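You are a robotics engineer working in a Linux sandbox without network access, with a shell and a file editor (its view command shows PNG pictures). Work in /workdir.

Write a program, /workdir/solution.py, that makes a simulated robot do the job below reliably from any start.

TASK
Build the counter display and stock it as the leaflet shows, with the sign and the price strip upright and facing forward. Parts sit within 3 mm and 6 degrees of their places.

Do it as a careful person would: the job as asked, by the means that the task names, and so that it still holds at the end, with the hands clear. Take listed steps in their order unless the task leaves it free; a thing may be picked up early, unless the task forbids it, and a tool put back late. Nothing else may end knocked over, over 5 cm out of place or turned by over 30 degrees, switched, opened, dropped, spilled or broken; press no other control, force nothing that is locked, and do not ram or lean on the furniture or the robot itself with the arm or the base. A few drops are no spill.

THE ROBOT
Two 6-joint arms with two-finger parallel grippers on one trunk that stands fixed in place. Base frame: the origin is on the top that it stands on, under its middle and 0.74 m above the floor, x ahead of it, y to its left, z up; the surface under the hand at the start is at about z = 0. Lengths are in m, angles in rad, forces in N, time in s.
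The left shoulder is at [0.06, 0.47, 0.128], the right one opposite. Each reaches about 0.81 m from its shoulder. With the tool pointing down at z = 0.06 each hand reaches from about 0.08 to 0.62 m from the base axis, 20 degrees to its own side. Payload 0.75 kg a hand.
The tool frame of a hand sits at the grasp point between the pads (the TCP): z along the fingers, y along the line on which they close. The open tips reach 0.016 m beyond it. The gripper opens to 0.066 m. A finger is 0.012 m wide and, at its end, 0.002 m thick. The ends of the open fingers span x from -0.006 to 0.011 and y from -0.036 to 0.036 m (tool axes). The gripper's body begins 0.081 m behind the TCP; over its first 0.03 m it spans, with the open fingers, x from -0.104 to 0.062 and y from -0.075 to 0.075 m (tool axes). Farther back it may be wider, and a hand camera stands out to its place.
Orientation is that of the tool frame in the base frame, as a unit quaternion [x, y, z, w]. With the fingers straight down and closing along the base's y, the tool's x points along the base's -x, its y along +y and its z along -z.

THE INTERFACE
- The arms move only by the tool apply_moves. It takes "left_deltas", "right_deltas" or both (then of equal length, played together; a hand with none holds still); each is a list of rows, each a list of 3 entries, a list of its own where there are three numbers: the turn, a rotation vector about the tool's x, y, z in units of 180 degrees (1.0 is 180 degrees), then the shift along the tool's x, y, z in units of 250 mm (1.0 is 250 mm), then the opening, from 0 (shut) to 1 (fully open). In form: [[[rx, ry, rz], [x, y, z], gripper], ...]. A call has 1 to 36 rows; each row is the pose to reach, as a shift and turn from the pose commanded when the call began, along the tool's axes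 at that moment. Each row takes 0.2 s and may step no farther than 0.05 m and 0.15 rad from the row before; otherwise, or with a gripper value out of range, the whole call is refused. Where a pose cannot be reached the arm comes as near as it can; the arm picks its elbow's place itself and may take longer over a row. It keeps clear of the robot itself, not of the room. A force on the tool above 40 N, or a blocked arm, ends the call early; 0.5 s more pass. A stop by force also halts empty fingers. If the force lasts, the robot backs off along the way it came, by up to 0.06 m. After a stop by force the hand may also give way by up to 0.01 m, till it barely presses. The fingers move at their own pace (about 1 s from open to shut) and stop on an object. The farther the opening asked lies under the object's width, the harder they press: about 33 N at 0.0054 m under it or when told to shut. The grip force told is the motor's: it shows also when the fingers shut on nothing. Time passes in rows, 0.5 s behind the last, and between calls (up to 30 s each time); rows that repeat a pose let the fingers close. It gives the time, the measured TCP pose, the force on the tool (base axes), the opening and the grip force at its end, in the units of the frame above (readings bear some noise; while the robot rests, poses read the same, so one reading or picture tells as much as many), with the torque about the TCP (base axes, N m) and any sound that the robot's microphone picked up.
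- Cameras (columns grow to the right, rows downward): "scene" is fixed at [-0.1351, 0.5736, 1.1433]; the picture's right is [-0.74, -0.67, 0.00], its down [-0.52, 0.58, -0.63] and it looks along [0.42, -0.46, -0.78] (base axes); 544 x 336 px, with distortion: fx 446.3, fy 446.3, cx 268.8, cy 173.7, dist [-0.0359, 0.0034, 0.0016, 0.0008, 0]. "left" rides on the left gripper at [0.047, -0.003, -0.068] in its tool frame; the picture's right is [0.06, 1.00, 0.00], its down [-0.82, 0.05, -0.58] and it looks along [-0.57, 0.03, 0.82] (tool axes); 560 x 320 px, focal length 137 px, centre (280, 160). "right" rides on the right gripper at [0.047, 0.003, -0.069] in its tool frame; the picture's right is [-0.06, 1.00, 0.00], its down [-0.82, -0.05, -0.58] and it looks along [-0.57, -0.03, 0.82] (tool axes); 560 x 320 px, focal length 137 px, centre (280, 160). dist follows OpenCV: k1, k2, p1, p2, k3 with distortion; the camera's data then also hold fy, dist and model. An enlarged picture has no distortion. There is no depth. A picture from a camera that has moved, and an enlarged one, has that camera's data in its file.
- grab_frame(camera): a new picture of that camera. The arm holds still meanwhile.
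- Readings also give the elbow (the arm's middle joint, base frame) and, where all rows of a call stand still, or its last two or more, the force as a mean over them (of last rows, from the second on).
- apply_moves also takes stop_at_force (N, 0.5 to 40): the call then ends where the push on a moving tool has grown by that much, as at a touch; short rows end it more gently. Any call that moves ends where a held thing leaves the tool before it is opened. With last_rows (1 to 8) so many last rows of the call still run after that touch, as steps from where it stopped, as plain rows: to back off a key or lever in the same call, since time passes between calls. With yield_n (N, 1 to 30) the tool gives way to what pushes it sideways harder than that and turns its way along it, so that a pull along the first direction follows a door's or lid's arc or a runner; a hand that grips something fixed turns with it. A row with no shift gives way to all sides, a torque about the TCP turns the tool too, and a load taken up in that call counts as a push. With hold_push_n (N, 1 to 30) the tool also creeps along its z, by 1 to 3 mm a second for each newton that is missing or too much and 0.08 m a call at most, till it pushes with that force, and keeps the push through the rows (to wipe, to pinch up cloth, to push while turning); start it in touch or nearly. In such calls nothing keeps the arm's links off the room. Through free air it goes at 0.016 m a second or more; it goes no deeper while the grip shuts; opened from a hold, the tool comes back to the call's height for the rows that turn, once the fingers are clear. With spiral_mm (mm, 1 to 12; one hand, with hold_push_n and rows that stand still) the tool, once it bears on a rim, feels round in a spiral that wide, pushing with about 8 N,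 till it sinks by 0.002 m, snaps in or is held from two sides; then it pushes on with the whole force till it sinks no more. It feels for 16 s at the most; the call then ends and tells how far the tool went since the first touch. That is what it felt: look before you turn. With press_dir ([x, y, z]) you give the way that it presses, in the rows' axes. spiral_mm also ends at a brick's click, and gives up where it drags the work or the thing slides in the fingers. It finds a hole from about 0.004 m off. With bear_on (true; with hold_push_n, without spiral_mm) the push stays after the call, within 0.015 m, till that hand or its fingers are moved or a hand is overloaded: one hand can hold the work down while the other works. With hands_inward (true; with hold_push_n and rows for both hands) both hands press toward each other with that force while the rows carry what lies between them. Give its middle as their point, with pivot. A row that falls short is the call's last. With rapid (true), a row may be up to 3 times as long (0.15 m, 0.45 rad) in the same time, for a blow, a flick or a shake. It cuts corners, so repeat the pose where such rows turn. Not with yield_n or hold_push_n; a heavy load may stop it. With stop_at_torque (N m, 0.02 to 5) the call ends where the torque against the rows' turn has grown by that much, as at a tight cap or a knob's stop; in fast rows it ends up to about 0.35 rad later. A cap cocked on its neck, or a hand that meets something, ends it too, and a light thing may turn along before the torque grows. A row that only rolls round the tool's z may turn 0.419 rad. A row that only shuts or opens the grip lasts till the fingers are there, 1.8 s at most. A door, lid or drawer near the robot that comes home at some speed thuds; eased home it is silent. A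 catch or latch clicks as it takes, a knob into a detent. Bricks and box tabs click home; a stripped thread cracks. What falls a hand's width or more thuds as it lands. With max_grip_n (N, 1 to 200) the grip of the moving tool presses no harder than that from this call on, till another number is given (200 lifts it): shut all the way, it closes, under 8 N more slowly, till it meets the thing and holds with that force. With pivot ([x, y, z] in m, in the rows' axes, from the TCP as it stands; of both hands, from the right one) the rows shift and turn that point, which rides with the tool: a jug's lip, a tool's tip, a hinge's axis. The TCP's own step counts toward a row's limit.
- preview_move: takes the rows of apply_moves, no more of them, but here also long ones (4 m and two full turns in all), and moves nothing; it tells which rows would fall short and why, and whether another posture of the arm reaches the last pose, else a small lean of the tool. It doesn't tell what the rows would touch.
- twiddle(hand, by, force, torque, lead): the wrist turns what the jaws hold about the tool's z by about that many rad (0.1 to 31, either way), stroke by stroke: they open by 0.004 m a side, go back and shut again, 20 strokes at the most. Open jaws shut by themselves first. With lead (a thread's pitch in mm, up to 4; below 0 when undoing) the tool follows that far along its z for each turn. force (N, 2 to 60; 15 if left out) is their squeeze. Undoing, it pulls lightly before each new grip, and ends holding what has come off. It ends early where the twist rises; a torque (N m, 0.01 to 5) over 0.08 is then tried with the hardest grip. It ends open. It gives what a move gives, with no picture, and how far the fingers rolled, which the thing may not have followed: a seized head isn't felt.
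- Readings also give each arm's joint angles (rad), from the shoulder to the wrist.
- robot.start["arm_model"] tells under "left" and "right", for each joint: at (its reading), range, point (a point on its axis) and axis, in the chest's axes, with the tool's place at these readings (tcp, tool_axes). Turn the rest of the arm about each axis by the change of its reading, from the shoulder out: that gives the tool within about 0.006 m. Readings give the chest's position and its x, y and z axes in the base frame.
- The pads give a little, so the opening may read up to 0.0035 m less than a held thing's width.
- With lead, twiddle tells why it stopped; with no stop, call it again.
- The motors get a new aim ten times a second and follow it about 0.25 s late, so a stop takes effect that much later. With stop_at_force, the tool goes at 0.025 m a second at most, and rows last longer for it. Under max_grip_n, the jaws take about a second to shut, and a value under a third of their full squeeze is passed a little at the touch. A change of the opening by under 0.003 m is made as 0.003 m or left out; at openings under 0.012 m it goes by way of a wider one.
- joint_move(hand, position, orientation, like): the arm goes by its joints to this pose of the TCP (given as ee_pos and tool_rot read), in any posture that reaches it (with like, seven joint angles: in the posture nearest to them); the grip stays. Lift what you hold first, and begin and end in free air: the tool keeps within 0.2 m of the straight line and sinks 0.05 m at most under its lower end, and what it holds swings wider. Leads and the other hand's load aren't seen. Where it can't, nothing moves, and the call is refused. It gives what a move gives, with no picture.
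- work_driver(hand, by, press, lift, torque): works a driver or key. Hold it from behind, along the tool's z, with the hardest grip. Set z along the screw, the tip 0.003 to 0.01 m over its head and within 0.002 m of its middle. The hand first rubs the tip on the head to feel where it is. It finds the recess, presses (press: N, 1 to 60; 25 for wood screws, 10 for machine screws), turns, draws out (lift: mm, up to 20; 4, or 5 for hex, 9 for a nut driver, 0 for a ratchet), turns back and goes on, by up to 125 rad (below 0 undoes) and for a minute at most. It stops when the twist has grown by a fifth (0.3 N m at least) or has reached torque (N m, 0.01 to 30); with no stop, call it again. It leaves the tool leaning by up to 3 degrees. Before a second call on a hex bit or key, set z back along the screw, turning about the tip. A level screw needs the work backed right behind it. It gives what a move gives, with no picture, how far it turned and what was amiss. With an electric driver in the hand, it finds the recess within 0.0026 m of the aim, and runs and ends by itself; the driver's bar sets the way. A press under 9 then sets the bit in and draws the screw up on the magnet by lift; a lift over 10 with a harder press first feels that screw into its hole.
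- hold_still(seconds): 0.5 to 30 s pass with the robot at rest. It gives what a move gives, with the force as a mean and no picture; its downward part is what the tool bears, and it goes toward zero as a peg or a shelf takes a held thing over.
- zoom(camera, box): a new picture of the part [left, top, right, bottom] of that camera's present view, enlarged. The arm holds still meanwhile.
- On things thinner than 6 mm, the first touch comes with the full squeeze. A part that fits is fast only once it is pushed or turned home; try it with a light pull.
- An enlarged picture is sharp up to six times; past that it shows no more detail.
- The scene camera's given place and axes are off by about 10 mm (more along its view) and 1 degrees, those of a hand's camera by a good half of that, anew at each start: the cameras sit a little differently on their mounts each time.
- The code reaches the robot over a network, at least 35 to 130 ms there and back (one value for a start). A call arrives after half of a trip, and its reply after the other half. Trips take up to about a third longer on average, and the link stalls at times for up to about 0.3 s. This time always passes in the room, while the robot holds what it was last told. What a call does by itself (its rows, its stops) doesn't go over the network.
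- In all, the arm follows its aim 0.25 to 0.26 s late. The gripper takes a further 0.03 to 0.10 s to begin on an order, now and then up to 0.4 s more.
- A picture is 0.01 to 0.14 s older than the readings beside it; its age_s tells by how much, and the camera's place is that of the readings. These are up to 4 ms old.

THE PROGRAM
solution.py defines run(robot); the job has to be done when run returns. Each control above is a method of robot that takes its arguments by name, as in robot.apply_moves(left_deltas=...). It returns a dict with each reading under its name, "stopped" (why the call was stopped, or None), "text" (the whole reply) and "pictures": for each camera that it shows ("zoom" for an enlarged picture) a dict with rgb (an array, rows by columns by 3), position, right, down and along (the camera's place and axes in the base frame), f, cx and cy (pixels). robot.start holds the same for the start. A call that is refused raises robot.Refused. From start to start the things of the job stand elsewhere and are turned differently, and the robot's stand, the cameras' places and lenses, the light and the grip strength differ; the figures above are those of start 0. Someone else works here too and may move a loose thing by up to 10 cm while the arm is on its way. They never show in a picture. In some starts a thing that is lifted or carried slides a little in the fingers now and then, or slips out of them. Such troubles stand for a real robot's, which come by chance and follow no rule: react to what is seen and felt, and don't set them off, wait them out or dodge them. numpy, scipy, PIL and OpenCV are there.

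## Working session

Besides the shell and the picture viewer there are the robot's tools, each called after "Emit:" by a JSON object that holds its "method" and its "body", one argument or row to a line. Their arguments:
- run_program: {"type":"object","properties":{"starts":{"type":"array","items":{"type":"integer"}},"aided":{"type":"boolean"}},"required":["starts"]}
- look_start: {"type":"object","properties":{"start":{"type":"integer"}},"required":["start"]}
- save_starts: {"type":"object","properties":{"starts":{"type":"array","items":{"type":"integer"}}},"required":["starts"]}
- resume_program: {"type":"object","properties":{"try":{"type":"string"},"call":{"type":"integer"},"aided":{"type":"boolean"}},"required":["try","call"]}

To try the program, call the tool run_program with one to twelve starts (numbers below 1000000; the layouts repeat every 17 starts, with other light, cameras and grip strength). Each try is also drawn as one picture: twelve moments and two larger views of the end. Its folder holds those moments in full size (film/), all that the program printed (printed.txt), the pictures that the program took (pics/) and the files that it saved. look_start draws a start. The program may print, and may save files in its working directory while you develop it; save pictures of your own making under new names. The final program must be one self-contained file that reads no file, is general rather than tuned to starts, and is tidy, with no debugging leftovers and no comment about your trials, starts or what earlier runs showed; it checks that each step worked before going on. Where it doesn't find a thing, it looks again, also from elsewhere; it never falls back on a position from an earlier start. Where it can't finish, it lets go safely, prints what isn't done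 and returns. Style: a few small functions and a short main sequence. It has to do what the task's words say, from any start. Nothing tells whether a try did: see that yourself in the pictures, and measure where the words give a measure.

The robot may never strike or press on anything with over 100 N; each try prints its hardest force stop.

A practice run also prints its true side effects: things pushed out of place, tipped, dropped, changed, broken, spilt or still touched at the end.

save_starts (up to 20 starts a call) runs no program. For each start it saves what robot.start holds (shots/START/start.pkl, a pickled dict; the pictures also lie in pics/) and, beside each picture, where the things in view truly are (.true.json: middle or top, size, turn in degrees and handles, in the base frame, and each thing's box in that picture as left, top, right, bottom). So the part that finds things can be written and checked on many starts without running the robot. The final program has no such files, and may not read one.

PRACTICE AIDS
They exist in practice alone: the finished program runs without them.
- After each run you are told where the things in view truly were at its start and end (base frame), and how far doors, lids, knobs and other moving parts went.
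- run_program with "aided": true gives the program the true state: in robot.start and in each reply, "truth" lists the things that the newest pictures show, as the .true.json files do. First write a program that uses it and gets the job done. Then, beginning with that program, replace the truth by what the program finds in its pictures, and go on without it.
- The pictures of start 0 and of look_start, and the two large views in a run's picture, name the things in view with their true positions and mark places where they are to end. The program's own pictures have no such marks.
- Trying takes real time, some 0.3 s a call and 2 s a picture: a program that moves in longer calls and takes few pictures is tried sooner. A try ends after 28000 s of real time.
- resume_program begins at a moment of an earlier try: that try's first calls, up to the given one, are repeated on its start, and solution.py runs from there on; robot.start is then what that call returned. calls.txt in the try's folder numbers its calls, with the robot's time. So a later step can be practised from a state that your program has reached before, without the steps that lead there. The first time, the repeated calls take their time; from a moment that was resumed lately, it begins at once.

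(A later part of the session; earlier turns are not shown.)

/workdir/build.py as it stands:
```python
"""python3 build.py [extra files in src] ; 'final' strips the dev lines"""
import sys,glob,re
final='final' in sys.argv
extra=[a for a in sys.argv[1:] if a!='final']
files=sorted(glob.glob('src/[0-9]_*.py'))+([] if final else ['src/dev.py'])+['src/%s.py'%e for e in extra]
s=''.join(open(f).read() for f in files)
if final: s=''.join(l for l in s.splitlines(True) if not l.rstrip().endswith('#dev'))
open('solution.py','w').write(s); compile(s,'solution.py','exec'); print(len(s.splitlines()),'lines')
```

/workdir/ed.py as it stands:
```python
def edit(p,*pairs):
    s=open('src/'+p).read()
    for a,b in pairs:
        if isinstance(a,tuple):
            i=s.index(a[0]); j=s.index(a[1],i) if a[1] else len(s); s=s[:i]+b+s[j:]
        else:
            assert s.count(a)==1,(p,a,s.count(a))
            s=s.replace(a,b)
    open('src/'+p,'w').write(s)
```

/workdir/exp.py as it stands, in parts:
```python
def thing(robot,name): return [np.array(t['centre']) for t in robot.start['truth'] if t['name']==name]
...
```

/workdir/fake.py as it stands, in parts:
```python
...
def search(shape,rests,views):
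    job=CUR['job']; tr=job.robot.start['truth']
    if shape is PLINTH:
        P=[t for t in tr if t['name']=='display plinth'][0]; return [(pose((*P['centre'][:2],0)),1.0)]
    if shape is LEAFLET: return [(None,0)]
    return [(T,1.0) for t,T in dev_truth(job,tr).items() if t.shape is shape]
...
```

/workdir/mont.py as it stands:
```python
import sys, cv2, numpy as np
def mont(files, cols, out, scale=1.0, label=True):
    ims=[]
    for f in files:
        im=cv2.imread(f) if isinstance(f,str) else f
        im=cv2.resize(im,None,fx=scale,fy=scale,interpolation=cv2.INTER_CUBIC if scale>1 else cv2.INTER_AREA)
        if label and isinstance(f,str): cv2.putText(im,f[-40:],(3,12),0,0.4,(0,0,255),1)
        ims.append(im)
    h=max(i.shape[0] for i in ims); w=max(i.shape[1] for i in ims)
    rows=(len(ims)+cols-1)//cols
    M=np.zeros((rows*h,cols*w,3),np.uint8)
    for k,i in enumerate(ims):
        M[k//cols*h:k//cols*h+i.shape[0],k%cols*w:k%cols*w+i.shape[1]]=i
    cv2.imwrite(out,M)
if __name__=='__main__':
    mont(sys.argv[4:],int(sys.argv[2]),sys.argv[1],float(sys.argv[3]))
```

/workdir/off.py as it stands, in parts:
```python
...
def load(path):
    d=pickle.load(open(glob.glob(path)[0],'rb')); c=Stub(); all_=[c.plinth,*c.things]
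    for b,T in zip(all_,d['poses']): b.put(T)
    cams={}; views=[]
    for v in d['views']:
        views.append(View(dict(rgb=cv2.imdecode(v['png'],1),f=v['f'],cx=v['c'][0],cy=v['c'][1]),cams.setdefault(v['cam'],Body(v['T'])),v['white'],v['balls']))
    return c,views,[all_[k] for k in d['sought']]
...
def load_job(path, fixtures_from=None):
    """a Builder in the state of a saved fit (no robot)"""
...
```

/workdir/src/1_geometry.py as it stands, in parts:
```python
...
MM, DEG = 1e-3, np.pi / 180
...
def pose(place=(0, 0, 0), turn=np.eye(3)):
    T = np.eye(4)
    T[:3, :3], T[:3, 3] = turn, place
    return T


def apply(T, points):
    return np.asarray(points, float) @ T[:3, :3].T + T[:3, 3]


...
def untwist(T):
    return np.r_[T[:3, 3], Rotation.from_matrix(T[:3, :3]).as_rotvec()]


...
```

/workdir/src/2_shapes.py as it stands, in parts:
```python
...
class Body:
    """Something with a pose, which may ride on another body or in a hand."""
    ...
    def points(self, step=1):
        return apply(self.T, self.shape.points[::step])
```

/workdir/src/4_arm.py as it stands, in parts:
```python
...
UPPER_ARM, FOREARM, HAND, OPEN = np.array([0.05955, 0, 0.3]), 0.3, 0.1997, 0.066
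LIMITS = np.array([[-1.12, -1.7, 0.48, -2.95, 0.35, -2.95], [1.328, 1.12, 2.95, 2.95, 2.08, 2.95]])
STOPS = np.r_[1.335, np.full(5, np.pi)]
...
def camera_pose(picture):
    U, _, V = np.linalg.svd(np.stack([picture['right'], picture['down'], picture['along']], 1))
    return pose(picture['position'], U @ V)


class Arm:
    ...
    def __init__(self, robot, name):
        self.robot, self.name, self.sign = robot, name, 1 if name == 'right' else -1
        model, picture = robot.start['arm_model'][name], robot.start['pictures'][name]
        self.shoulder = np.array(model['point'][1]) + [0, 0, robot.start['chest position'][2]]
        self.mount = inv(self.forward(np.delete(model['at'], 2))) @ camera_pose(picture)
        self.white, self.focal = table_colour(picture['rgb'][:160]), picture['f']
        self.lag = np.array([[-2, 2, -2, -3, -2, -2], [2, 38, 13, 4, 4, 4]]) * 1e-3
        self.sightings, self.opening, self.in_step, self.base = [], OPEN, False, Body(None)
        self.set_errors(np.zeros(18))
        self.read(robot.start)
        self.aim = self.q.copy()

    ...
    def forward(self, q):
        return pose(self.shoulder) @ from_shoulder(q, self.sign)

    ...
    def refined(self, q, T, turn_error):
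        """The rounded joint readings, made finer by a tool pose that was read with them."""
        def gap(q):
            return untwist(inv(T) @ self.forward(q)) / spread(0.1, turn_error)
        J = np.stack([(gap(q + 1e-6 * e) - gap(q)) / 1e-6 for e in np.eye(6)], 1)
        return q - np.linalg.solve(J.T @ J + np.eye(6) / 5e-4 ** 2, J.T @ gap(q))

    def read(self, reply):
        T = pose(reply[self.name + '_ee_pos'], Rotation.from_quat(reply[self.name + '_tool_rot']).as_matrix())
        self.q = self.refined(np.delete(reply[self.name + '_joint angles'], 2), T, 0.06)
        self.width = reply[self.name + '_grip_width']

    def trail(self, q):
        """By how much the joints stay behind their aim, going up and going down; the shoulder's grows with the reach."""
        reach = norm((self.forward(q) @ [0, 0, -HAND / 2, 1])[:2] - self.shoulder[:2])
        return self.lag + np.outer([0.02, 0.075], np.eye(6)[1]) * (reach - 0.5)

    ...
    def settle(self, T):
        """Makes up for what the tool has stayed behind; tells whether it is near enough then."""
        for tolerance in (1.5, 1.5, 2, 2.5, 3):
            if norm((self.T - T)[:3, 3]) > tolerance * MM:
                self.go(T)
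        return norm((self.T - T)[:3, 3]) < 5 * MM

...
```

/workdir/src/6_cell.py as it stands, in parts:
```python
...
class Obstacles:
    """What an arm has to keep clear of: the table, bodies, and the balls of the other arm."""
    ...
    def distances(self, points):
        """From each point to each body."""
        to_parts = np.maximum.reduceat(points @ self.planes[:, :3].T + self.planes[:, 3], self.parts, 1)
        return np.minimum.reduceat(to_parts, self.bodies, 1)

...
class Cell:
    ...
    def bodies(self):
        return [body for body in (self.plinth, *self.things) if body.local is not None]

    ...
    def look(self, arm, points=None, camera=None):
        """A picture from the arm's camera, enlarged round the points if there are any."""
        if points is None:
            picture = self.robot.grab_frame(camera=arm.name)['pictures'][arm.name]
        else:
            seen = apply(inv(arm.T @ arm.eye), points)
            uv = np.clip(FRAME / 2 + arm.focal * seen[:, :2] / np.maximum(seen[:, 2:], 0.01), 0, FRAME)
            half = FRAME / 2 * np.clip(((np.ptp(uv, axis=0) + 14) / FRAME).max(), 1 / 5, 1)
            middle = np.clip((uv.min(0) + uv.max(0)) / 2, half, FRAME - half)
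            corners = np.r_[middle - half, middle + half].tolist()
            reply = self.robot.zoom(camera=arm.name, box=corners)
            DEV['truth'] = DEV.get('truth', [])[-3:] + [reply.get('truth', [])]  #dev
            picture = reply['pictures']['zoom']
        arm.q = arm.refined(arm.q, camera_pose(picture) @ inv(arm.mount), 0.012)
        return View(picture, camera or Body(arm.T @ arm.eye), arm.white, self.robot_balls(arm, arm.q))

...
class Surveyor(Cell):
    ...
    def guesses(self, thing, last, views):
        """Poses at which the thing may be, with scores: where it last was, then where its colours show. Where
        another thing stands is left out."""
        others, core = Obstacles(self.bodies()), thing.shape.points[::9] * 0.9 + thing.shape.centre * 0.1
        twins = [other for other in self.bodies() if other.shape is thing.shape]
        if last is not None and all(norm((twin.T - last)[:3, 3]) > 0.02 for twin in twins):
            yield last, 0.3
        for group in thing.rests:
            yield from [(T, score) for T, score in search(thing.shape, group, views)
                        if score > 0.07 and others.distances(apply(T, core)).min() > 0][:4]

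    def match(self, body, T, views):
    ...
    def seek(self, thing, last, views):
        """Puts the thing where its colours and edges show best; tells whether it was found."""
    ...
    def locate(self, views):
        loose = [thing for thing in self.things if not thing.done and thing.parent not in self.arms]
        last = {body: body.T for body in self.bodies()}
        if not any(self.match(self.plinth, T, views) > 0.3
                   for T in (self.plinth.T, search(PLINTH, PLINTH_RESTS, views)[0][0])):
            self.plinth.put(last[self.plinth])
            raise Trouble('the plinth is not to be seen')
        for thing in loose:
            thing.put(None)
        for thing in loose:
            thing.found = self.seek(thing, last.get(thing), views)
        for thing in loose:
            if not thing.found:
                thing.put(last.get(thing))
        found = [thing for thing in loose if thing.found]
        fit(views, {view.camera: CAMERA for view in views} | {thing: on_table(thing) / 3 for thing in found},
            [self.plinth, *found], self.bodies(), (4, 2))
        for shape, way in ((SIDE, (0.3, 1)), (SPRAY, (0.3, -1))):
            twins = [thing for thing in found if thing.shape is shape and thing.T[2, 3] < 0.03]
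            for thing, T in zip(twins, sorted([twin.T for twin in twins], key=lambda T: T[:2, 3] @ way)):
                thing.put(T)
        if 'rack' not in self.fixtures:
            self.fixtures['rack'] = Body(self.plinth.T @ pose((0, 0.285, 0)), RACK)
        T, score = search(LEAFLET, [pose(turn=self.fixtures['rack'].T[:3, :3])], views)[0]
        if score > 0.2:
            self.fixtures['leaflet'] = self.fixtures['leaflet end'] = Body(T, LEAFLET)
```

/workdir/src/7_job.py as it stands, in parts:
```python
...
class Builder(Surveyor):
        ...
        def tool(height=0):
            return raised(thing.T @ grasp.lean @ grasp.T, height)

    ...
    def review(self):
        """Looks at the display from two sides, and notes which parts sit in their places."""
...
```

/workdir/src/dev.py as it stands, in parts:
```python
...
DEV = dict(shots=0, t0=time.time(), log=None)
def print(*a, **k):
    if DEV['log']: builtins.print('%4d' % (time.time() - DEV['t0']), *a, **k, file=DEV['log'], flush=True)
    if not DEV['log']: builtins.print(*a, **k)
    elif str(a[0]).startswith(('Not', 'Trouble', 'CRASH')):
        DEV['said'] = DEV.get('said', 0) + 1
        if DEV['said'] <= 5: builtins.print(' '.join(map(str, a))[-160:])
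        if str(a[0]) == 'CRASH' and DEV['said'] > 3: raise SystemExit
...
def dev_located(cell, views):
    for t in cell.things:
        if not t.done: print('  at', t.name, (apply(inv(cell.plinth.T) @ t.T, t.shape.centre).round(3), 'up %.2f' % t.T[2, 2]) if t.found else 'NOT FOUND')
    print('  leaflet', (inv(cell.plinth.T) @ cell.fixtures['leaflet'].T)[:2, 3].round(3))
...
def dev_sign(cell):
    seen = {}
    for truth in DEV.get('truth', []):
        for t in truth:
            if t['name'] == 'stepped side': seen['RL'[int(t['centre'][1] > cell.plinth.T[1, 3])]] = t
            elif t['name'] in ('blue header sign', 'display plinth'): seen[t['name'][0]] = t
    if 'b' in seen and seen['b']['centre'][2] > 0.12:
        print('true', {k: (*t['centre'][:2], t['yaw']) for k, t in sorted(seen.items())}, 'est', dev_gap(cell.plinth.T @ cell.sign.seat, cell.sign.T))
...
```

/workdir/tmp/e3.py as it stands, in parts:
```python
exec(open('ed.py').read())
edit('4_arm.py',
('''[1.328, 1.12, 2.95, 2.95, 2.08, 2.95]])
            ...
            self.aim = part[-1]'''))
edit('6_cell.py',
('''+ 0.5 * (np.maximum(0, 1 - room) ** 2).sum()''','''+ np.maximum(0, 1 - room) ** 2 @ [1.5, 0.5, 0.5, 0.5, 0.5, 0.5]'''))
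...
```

```bash
cd /workdir && python3 - <<'E'
exec(open('off.py').read())
job=load_job('runs/022_start83/031pick.pkl')
A=job.arms[1]
m=pickle.load(open('runs/022_start83/dev.pkl','rb'))
for k,x in enumerate(m):
    if x['arm']=='right' and abs(A.tool(x['q'])[1,3]-0.085)<0.012 and A.tool(x['q'])[2,3]<0.1:
        print(k,'q',np.round(x['q'],3),'aim-q',np.round((x['aim']-x['q'])*1e3,0),'way',x['way'].astype(int),'tool',np.round(A.tool(x['q'])[:3,3]*1e3,1),'want',np.round(A.tool(x['want'])[:3,3]*1e3,1))
E
```

```text
57 q [ 1.283  0.862  0.853 -0.667  1.279 -1.663] aim-q [  3.  -4. -15.  -8.   2.  -3.] way [ 1  1  1 -1 -1  1] tool [331.7  79.7  77.5] want [333.4  81.1  82.5]
58 q [ 1.281  0.874  0.89  -0.686  1.23  -1.623] aim-q [ -3.   2. -22.  -3.  10.  -5.] way [-1  1  1 -1 -1  1] tool [333.8  80.5  60.5] want [333.4  81.   60.3]
59 q [ 1.283  0.887  0.883 -0.68   1.236 -1.634] aim-q [  3.  -7. -18.   1.   7.  -2.] way [ 1  1 -1  1  1 -1] tool [332.1  80.4  54.5] want [333.3  80.9  59.9]
60 q [ 1.286  0.887  0.871 -0.684  1.243 -1.628] aim-q [ -0. -54. -10.  -4.   1.  -1.] way [ 0 -1 -1 -1  1  1] tool [331.5  82.4  58.9] want [333.3  80.9  59.9]
61 q [ 1.28   0.886  0.871 -0.682  1.241 -1.635] aim-q [ -2. -53.  -8.  -6.  -1.  -1.] way [-1 -1  1  0 -1 -1] tool [334.7  81.1  59.1] want [333.3  80.9  59.9]
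62 q [ 1.278  0.862  0.791 -0.651  1.32  -1.707] aim-q [  0. -57.  -7.  -3.   2.  -2.] way [ 0 -1 -1  1  1 -1] tool [335.   82.1  95.7] want [334.8  81.5  98.7]
132 q [ 1.307  0.909  0.749 -0.754  1.358 -1.705] aim-q [  4.  -7. -15. -10.  -1.  -1.] way [ 1  1 -1 -1 -1 -1] tool [334.1  85.9  93.1] want [334.7  86.9  98.2]
133 q [ 1.309  0.92   0.775 -0.768  1.337 -1.676] aim-q [  3.  -6.  -1. -12.  -2.   5.] way [ 1  1  1 -1 -1  1] tool [334.   85.4  80.4] want [334.9  85.6  82.3]
135 q [ 1.309  0.92   0.789 -0.771  1.323 -1.663] aim-q [ -4. -58.   2.  -6.  -5.   6.] way [-1 -1  1 -1 -1  1] tool [334.3  85.3  75.7] want [333.7  85.8  75.1]
136 q [ 1.308  0.923  0.799 -0.78   1.314 -1.654] aim-q [ 4. -1.  4. -2. -9. 11.] way [ 1  1  1 -1 -1  1] tool [335.2  84.8  71.9] want [333.7  85.8  68.1]
137 q [ 1.312  0.919  0.792 -0.766  1.326 -1.66 ] aim-q [  1. -57. -13.  -2.   0.  -3.] way [ 1 -1 -1  1  1 -1] tool [331.7  85.   74.4] want [333.7  85.8  75.1]
138 q [ 1.308  0.922  0.815 -0.778  1.3   -1.637] aim-q [ -3.   0. -12.  -4.   5.  -6.] way [-1  1  1 -1 -1  1] tool [334.7  84.6  67.5] want [333.7  85.8  68.1]
139 q [ 1.311  0.932  0.827 -0.79   1.288 -1.623] aim-q [  2.   1. -10.   3.  -2.  -1.] way [ 1  1  1 -1 -1  1] tool [333.7  84.9  58.7] want [333.7  85.8  57.1]
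157 q [ 1.282  0.857  0.846 -0.665  1.278 -1.679] aim-q [  2. -47. -10.  -7.  -4.   0.] way [ 1 -1  1 -1 -1  1] tool [332.7  81.2  82.3] want [332.8  83.   83. ]
158 q [ 1.284  0.88   0.88  -0.675  1.229 -1.648] aim-q [  0.  -2.  -8. -12.   0.   7.] way [ 0  1  1 -1 -1  1] tool [331.3  83.3  59.3] want [332.8  82.8  60.7]
159 q [ 1.283  0.88   0.882 -0.679  1.235 -1.644] aim-q [  2. -50. -10. -10.   1.   6.] way [ 0 -1  1 -1  1  1] tool [332.3  81.3  58.9] want [332.7  82.6  60.3]
160 q [ 1.283  0.88   0.853 -0.682  1.234 -1.646] aim-q [  2. -50.   2.  -6.  -4.   9.] way [ 0  0 -1 -1 -1  1] tool [334.4  87.1  69.1] want [332.7  82.6  60.3]
161 q [ 1.283  0.878  0.867 -0.682  1.234 -1.642] aim-q [  2. -48.   4.  -6.  -4.   4.] way [ 1  0  1  0 -1  1] tool [333.7  84.5  65.2] want [332.7  82.6  60.3]
162 q [ 1.283  0.884  0.883 -0.682  1.23  -1.637] aim-q [ 2. -5. -6. -6.  0. -0.] way [ 1  1  1  0 -1  0] tool [332.6  81.7  56.6] want [332.7  82.6  60.3]
163 q [ 1.283  0.884  0.86  -0.684  1.237 -1.649] aim-q [  2. -54.  -5.  -4.  -1.   0.] way [ 0 -1 -1  0  1 -1] tool [334.2  84.9  64.5] want [332.7  82.6  60.3]
178 q [ 1.297  0.839  0.838 -0.665  1.307 -1.681] aim-q [  1. -10.  11.  -7. -12.   6.] way [ 1  1  1 -1 -1  1] tool [324.1  82.   95.1] want [324.7  82.1  94.1]
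179 q [ 1.298  0.857  0.882 -0.675  1.257 -1.644] aim-q [ -2. -11.  12. -10. -10.   7.] way [-1  1  1 -1 -1  1] tool [323.6  82.6  72.1] want [324.6  82.1  72.1]
180 q [ 1.297  0.853  0.897 -0.68   1.257 -1.635] aim-q [ -1. -52.  -2.  -5.  -1.  -1.] way [-1 -1  1 -1  1  1] tool [324.   79.6  69.7] want [324.5  82.1  71.9]
181 q [ 1.297  0.854  0.892 -0.675  1.248 -1.641] aim-q [ -1.  -7. -14.  -1.   0.  -3.] way [ 0  1 -1  1 -1 -1] tool [323.5  82.4  70.7] want [324.5  82.1  71.9]
332 q [ 1.306  0.934  0.644 -0.653  1.438 -1.801] aim-q [  0. -24.  15.  -7. -12.   4.] way [ 1  1  1 -1 -1 -1] tool [323.1  88.7  98.7] want [324.5  87.4 105.1]
333 q [ 1.305  0.927  0.702 -0.663  1.395 -1.761] aim-q [ -3. -62.  13.  -9. -12.   9.] way [-1 -1  1 -1 -1  1] tool [323.6  87.4  85.5] want [324.6  87.4  88.5]
335 q [ 1.303  0.92   0.724 -0.651  1.372 -1.747] aim-q [ -3. -64.  24.  -2. -16.   9.] way [-1 -1  1  1 -1  1] tool [322.3  88.3  81.3] want [323.2  87.6  81.2]
336 q [ 1.303  0.912  0.753 -0.656  1.353 -1.733] aim-q [ -2. -55.  16.  -8. -14.   7.] way [-1 -1  1 -1 -1  1] tool [322.5  87.1  77.4] want [323.2  87.6  74.2]
337 q [ 1.302  0.913  0.731 -0.651  1.367 -1.751] aim-q [ -1. -13.  -9.  -3.   6.   3.] way [-1  1 -1  1  1 -1] tool [323.2  88.   83.9] want [323.2  87.6  81.2]
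338 q [ 1.298  0.913  0.771 -0.665  1.336 -1.726] aim-q [ 2. -8. -2.  1.  3.  1.] way [ 0  1  1 -1 -1  1] tool [325.9  85.6  72.6] want [323.2  87.6  74.2]
339 q [ 1.299  0.911  0.789 -0.681  1.318 -1.707] aim-q [ 6.  2.  0. 19. -1.  0.] way [ 1  1  1  1 -1  1] tool [327.1  85.8  70.1] want [323.2  87.6  63.2]
340 q [ 1.293  0.921  0.761 -0.677  1.314 -1.721] aim-q [ -5. -17.   1.  -2. -14.   1.] way [-1  1 -1  1 -1 -1] tool [331.3  89.5  72.7] want [333.1  87.   70.1]
341 q [ 1.338  0.911  0.88  -0.853  1.261 -1.567] aim-q [-3. -4.  1.  3.  5. -5.] way [ 1  1  1 -1 -1  1] tool [324.4  88.8  62.4] want [325.7  87.5  60.2]
```

```bash
cd /workdir && cp -r src old/src_5 && python3 - <<'E'
exec(open('ed.py').read())
edit('4_arm.py',
("""        self.mount = inv(self.forward(np.delete(model['at'], 2))) @ camera_pose(picture)
""","""        tool, camera = self.forward(np.delete(model['at'], 2)), camera_pose(picture)
        self.mount = pose(CAMERA_PLACE * [1, self.sign, 1], tool[:3, :3].T @ camera[:3, :3])
        self.camera_shift = tool @ self.mount @ inv(camera)
"""),
("""LIMITS = np.array(""","""CAMERA_PLACE = np.array([47, 2.8, -68.5]) * MM
LIMITS = np.array("""),
("""    def trail(self, q):""","""    def read_camera(self, picture):
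        self.q = self.refined(self.q, self.camera_shift @ camera_pose(picture) @ inv(self.mount), 0.012)

    def trail(self, q):"""),
("(1.5, 1.5, 2, 2.5, 3)","(1.5, 2, 2, 2.5, 3, 3.5, 4, 4.5)"))
edit('6_cell.py',
("""        arm.q = arm.refined(arm.q, camera_pose(picture) @ inv(arm.mount), 0.012)
""","""        q0 = arm.q  #dev
        arm.read_camera(picture)
        DEV.setdefault('moves', []).append(dict(arm='look' + arm.name, jump=untwist(inv(arm.tool(q0)) @ arm.T), q=arm.q))  #dev
"""),
(("""        \"\"\"Poses at which the thing may be, with scores""","""        for group in thing.rests:"""),
'''        """Poses at which the thing may be, with scores: where it last was, then where its colours show, and its
        seat. Where another thing stands, or a twin last stood, is left out."""
        def free(T):
            return others.distances(apply(T, thing.shape.points[::9] * 0.9 + thing.shape.centre * 0.1)).min() > 0

        twins = [Body(T, twin.shape) for twin, T in last.items() if twin.shape is thing.shape and twin is not thing]
        others, seat = Obstacles(self.bodies() + twins), self.plinth.T @ thing.seat
        if thing in last:
            yield last[thing], 0.3
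'''),
("""            yield from [(T, score) for T, score in search(thing.shape, group, views)
                        if score > 0.07 and others.distances(apply(T, core)).min() > 0][:4]
""","""            yield from [(T, score) for T, score in search(thing.shape, group, views) if score > 0.07 and free(T)][:4]
        if thing.troubles and thing not in last and all(support.done for support in thing.supports):
            yield seat, 0.15
"""),
("self.seek(thing, last.get(thing), views)","self.seek(thing, last, views)"))
E
python3 build.py exp_stand && sed -n '/def guesses/,/def match/p' src/6_cell.py
```

```text
1586 lines
    def guesses(self, thing, last, views):
        """Poses at which the thing may be, with scores: where it last was, then where its colours show, and its
        seat. Where another thing stands, or a twin last stood, is left out."""
        def free(T):
            return others.distances(apply(T, thing.shape.points[::9] * 0.9 + thing.shape.centre * 0.1)).min() > 0

        twins = [Body(T, twin.shape) for twin, T in last.items() if twin.shape is thing.shape and twin is not thing]
        others, seat = Obstacles(self.bodies() + twins), self.plinth.T @ thing.seat
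        if thing in last:
            yield last[thing], 0.3
        for group in thing.rests:
            yield from [(T, score) for T, score in search(thing.shape, group, views) if score > 0.07 and free(T)][:4]
        if thing.troubles and thing not in last and all(support.done for support in thing.supports):
            yield seat, 0.15

    def match(self, body, T, views):
```

```bash
cd /workdir && cat fake.py | head -70; ls runs/022_start70/*survey*; cat > tmp/loc.py <<'E'
import sys
exec(open('off.py').read())
path=sys.argv[1]
job=load_job(path); c,views,_=load(path)
for t in job.things[2:]: t.done=True if len(sys.argv)>2 else t.done
job.locate(views); dev_located(job,views)
E
timeout 250 python3 - runs/022_start70/$(ls runs/022_start70 | grep survey | sed -n 3p) x < tmp/loc.py
```

```text
"""offline kinematic dry run: python3 fake.py start..."""
import sys,json,time,pickle
exec(open('solution.py').read())
class Fake:
    class Refused(Exception): pass
    def __init__(s,n):
        s.start=pickle.load(open(f'shots/{n}/start.pkl','rb')); s.calls=0; s.rows=0
        tr={}
        for c in ('scene','left','right'):
            for t in json.load(open(f'shots/{n}/pics/000_{c}.true.json'))['things']: tr[t['name'],tuple(t['centre'])]=t
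        s.start['truth']=list(tr.values()); s.A={h:Arm(s,h) for h in ('left','right')}; s.w={h:0.066 for h in s.A}; s.cmd={h:a.q.copy() for h,a in s.A.items()}
    def reply(s):
        r=dict(s.start); r['text']=''
        for h,a in s.A.items():
            q=s.cmd[h]; T=a.forward(q); r[h+'_ee_pos']=T[:3,3]; r[h+'_tool_rot']=Rotation.from_matrix(T[:3,:3]).as_quat(); r[h+'_joint angles']=np.insert(q,2,0); r[h+'_grip_width']=s.w[h]
        return r
    def apply_moves(s,**k):
        s.calls+=1
        for h,a in s.A.items():
            if h+'_deltas' in k:
                T=a.forward(s.cmd[h]); last=np.eye(4); s.rows+=len(k[h+'_deltas'])
                for r,x,g in k[h+'_deltas']:
                    D=twist(np.r_[np.array(x)*.25,np.array(r)*np.pi]); d=untwist(inv(last)@D); last=D
                    assert norm(d[:3])<0.05 and norm(d[3:])<0.15,d
                s.cmd[h]=a.joints(T@D); s.w[h]=g*0.066 if g>0 else s.held
        return s.reply()
    def joint_move(s,hand,like,**k): s.cmd[hand]=np.delete(like,2); return s.reply()
    def hold_still(s,seconds): return s.reply()
    def grab_frame(s,camera):
        if camera=='scene': return {}
        a=s.A[camera]; T=a.forward(s.cmd[camera])@a.mount
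        return {'pictures':{camera:dict(s.start['pictures'][camera],position=T[:3,3],right=T[:3,0],down=T[:3,1],along=T[:3,2])}}
    def zoom(s,camera,box): return {'pictures':{'zoom':s.grab_frame(camera)['pictures'][camera]}}
def fit(views,free,sought,bodies,reaches=()): return {b:1.0 for b in sought},np.eye(6*len(free))*1e-8
def dev_show(*a,**k): pass
CUR={}
def search(shape,rests,views):
    job=CUR['job']; tr=job.robot.start['truth']
    if shape is PLINTH:
        P=[t for t in tr if t['name']=='display plinth'][0]; return [(pose((*P['centre'][:2],0)),1.0)]
    if shape is LEAFLET: return [(None,0)]
    return [(T,1.0) for t,T in dev_truth(job,tr).items() if t.shape is shape]
_init=Builder.__init__
def init(self,robot):
    _init(self,robot); CUR['job']=self
    for a in self.arms: a.trail=lambda q: np.zeros((2,6))
Builder.__init__=init
_pick=Builder.pick
def pick(self,thing,arm,grasp,turn): self.robot.held=grasp.width-0.0012; return _pick(self,thing,arm,grasp,turn)
Builder.pick=pick
def print(*a,**k):
    if str(a[0]).startswith(('==','visit','Trouble','Not','!','stand','CRASH','EXP')): builtins.print(*a,**k)
for n in sys.argv[1:]:
    f=Fake(int(n)); t=time.time(); builtins.print('START',n)
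    DEV['exp']=n=='1'; dev_run(f)
    builtins.print('calls',f.calls,'rows',f.rows,'cpu %.0f'%(time.time()-t))
runs/022_start70/000survey.pkl
runs/022_start70/008survey.pkl
runs/022_start70/010survey.pkl
runs/022_start70/026survey.pkl
runs/022_start70/028survey.pkl
runs/022_start70/033survey.pkl
runs/022_start70/037survey.pkl
runs/022_start70/053survey.pkl
   seek right side 0.3 0.53 [ 0.339 -0.09   0.008]
   seek left side 0.3 0.63 [0.38  0.302 0.005]
  at right side (array([ 0.01 , -0.105,  0.079]), 'up 1.00')
  at left side (array([0.054, 0.28 , 0.077]), 'up 1.00')
  leaflet [ 0.181 -0.311]
```

```bash
cd /workdir && cat > tmp/t1.py <<'E'
exec(open('off.py').read())
job=load_job('runs/021_start8/'+sorted(p.split('/')[-1] for p in glob.glob('runs/021_start8/*review.pkl'))[-1])
tr=json.load(open('shots/8/pics/000_scene.true.json'))['things']
for t in tr:
    if t['name']=='blue header sign': t['centre'][2]=0.153
DEV['truth']=[tr,[]]
dev_sign(job)
class Rb:
    def zoom(s,camera,box): return dict(pictures={'zoom':job.robot.start['pictures'][camera]})
    start=job.robot.start
st=job.robot.start; job.robot=Rb()
for a in job.arms:
    job.look(a,job.plinth.points(5)); print(DEV['moves'][-1], a.camera_shift[:3].round(4))
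E
python3 - < tmp/t1.py
```

```text
Traceback (most recent call last):
  File "<stdin>", line 2, in <module>
IndexError: list index out of range
```

```bash
cd /workdir && ls -d runs/021* && sed -i 's/021_start8/021_start77/g' tmp/t1.py && python3 - < tmp/t1.py
```

```text
runs/021_start1
runs/021_start17
runs/021_start23
runs/021_start26
runs/021_start35
runs/021_start37
runs/021_start51
runs/021_start57
runs/021_start60
runs/021_start66Traceback (most recent call last):
  File "<stdin>", line 2, in <module>
IndexError: list index out of range
```

```bash
cd /workdir && sed -i 's/021_start77/021_start60/g' tmp/t1.py && python3 - < tmp/t1.py
```

```text
true {'L': (0.371, 0.361, 0.0), 'b': (0.441, 0.365, -90.0), 'd': (0.316, 0.08, -90.0)} est [0.3 -1.6 1.1 | -0.1 -0.1 -0.2]
{'arm': 'lookleft', 'jump': array([ 0.   ,  0.   , -0.   , -0.   , -0.   ,  0.001]), 'q': array([0.91 , 0.322, 1.179, 0.001, 1.655, 0.909])} [[ 1. -0.  0. -0.]
 [-0.  1. -0.  0.]
 [-0. -0.  1.  0.]]
{'arm': 'lookright', 'jump': array([-0., -0., -0.,  0., -0., -0.]), 'q': array([0.91 , 0.322, 1.177, 0.001, 1.655, 0.909])} [[ 1.     0.    -0.    -0.   ]
 [ 0.     1.     0.     0.001]
 [-0.     0.     1.     0.001]]
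```

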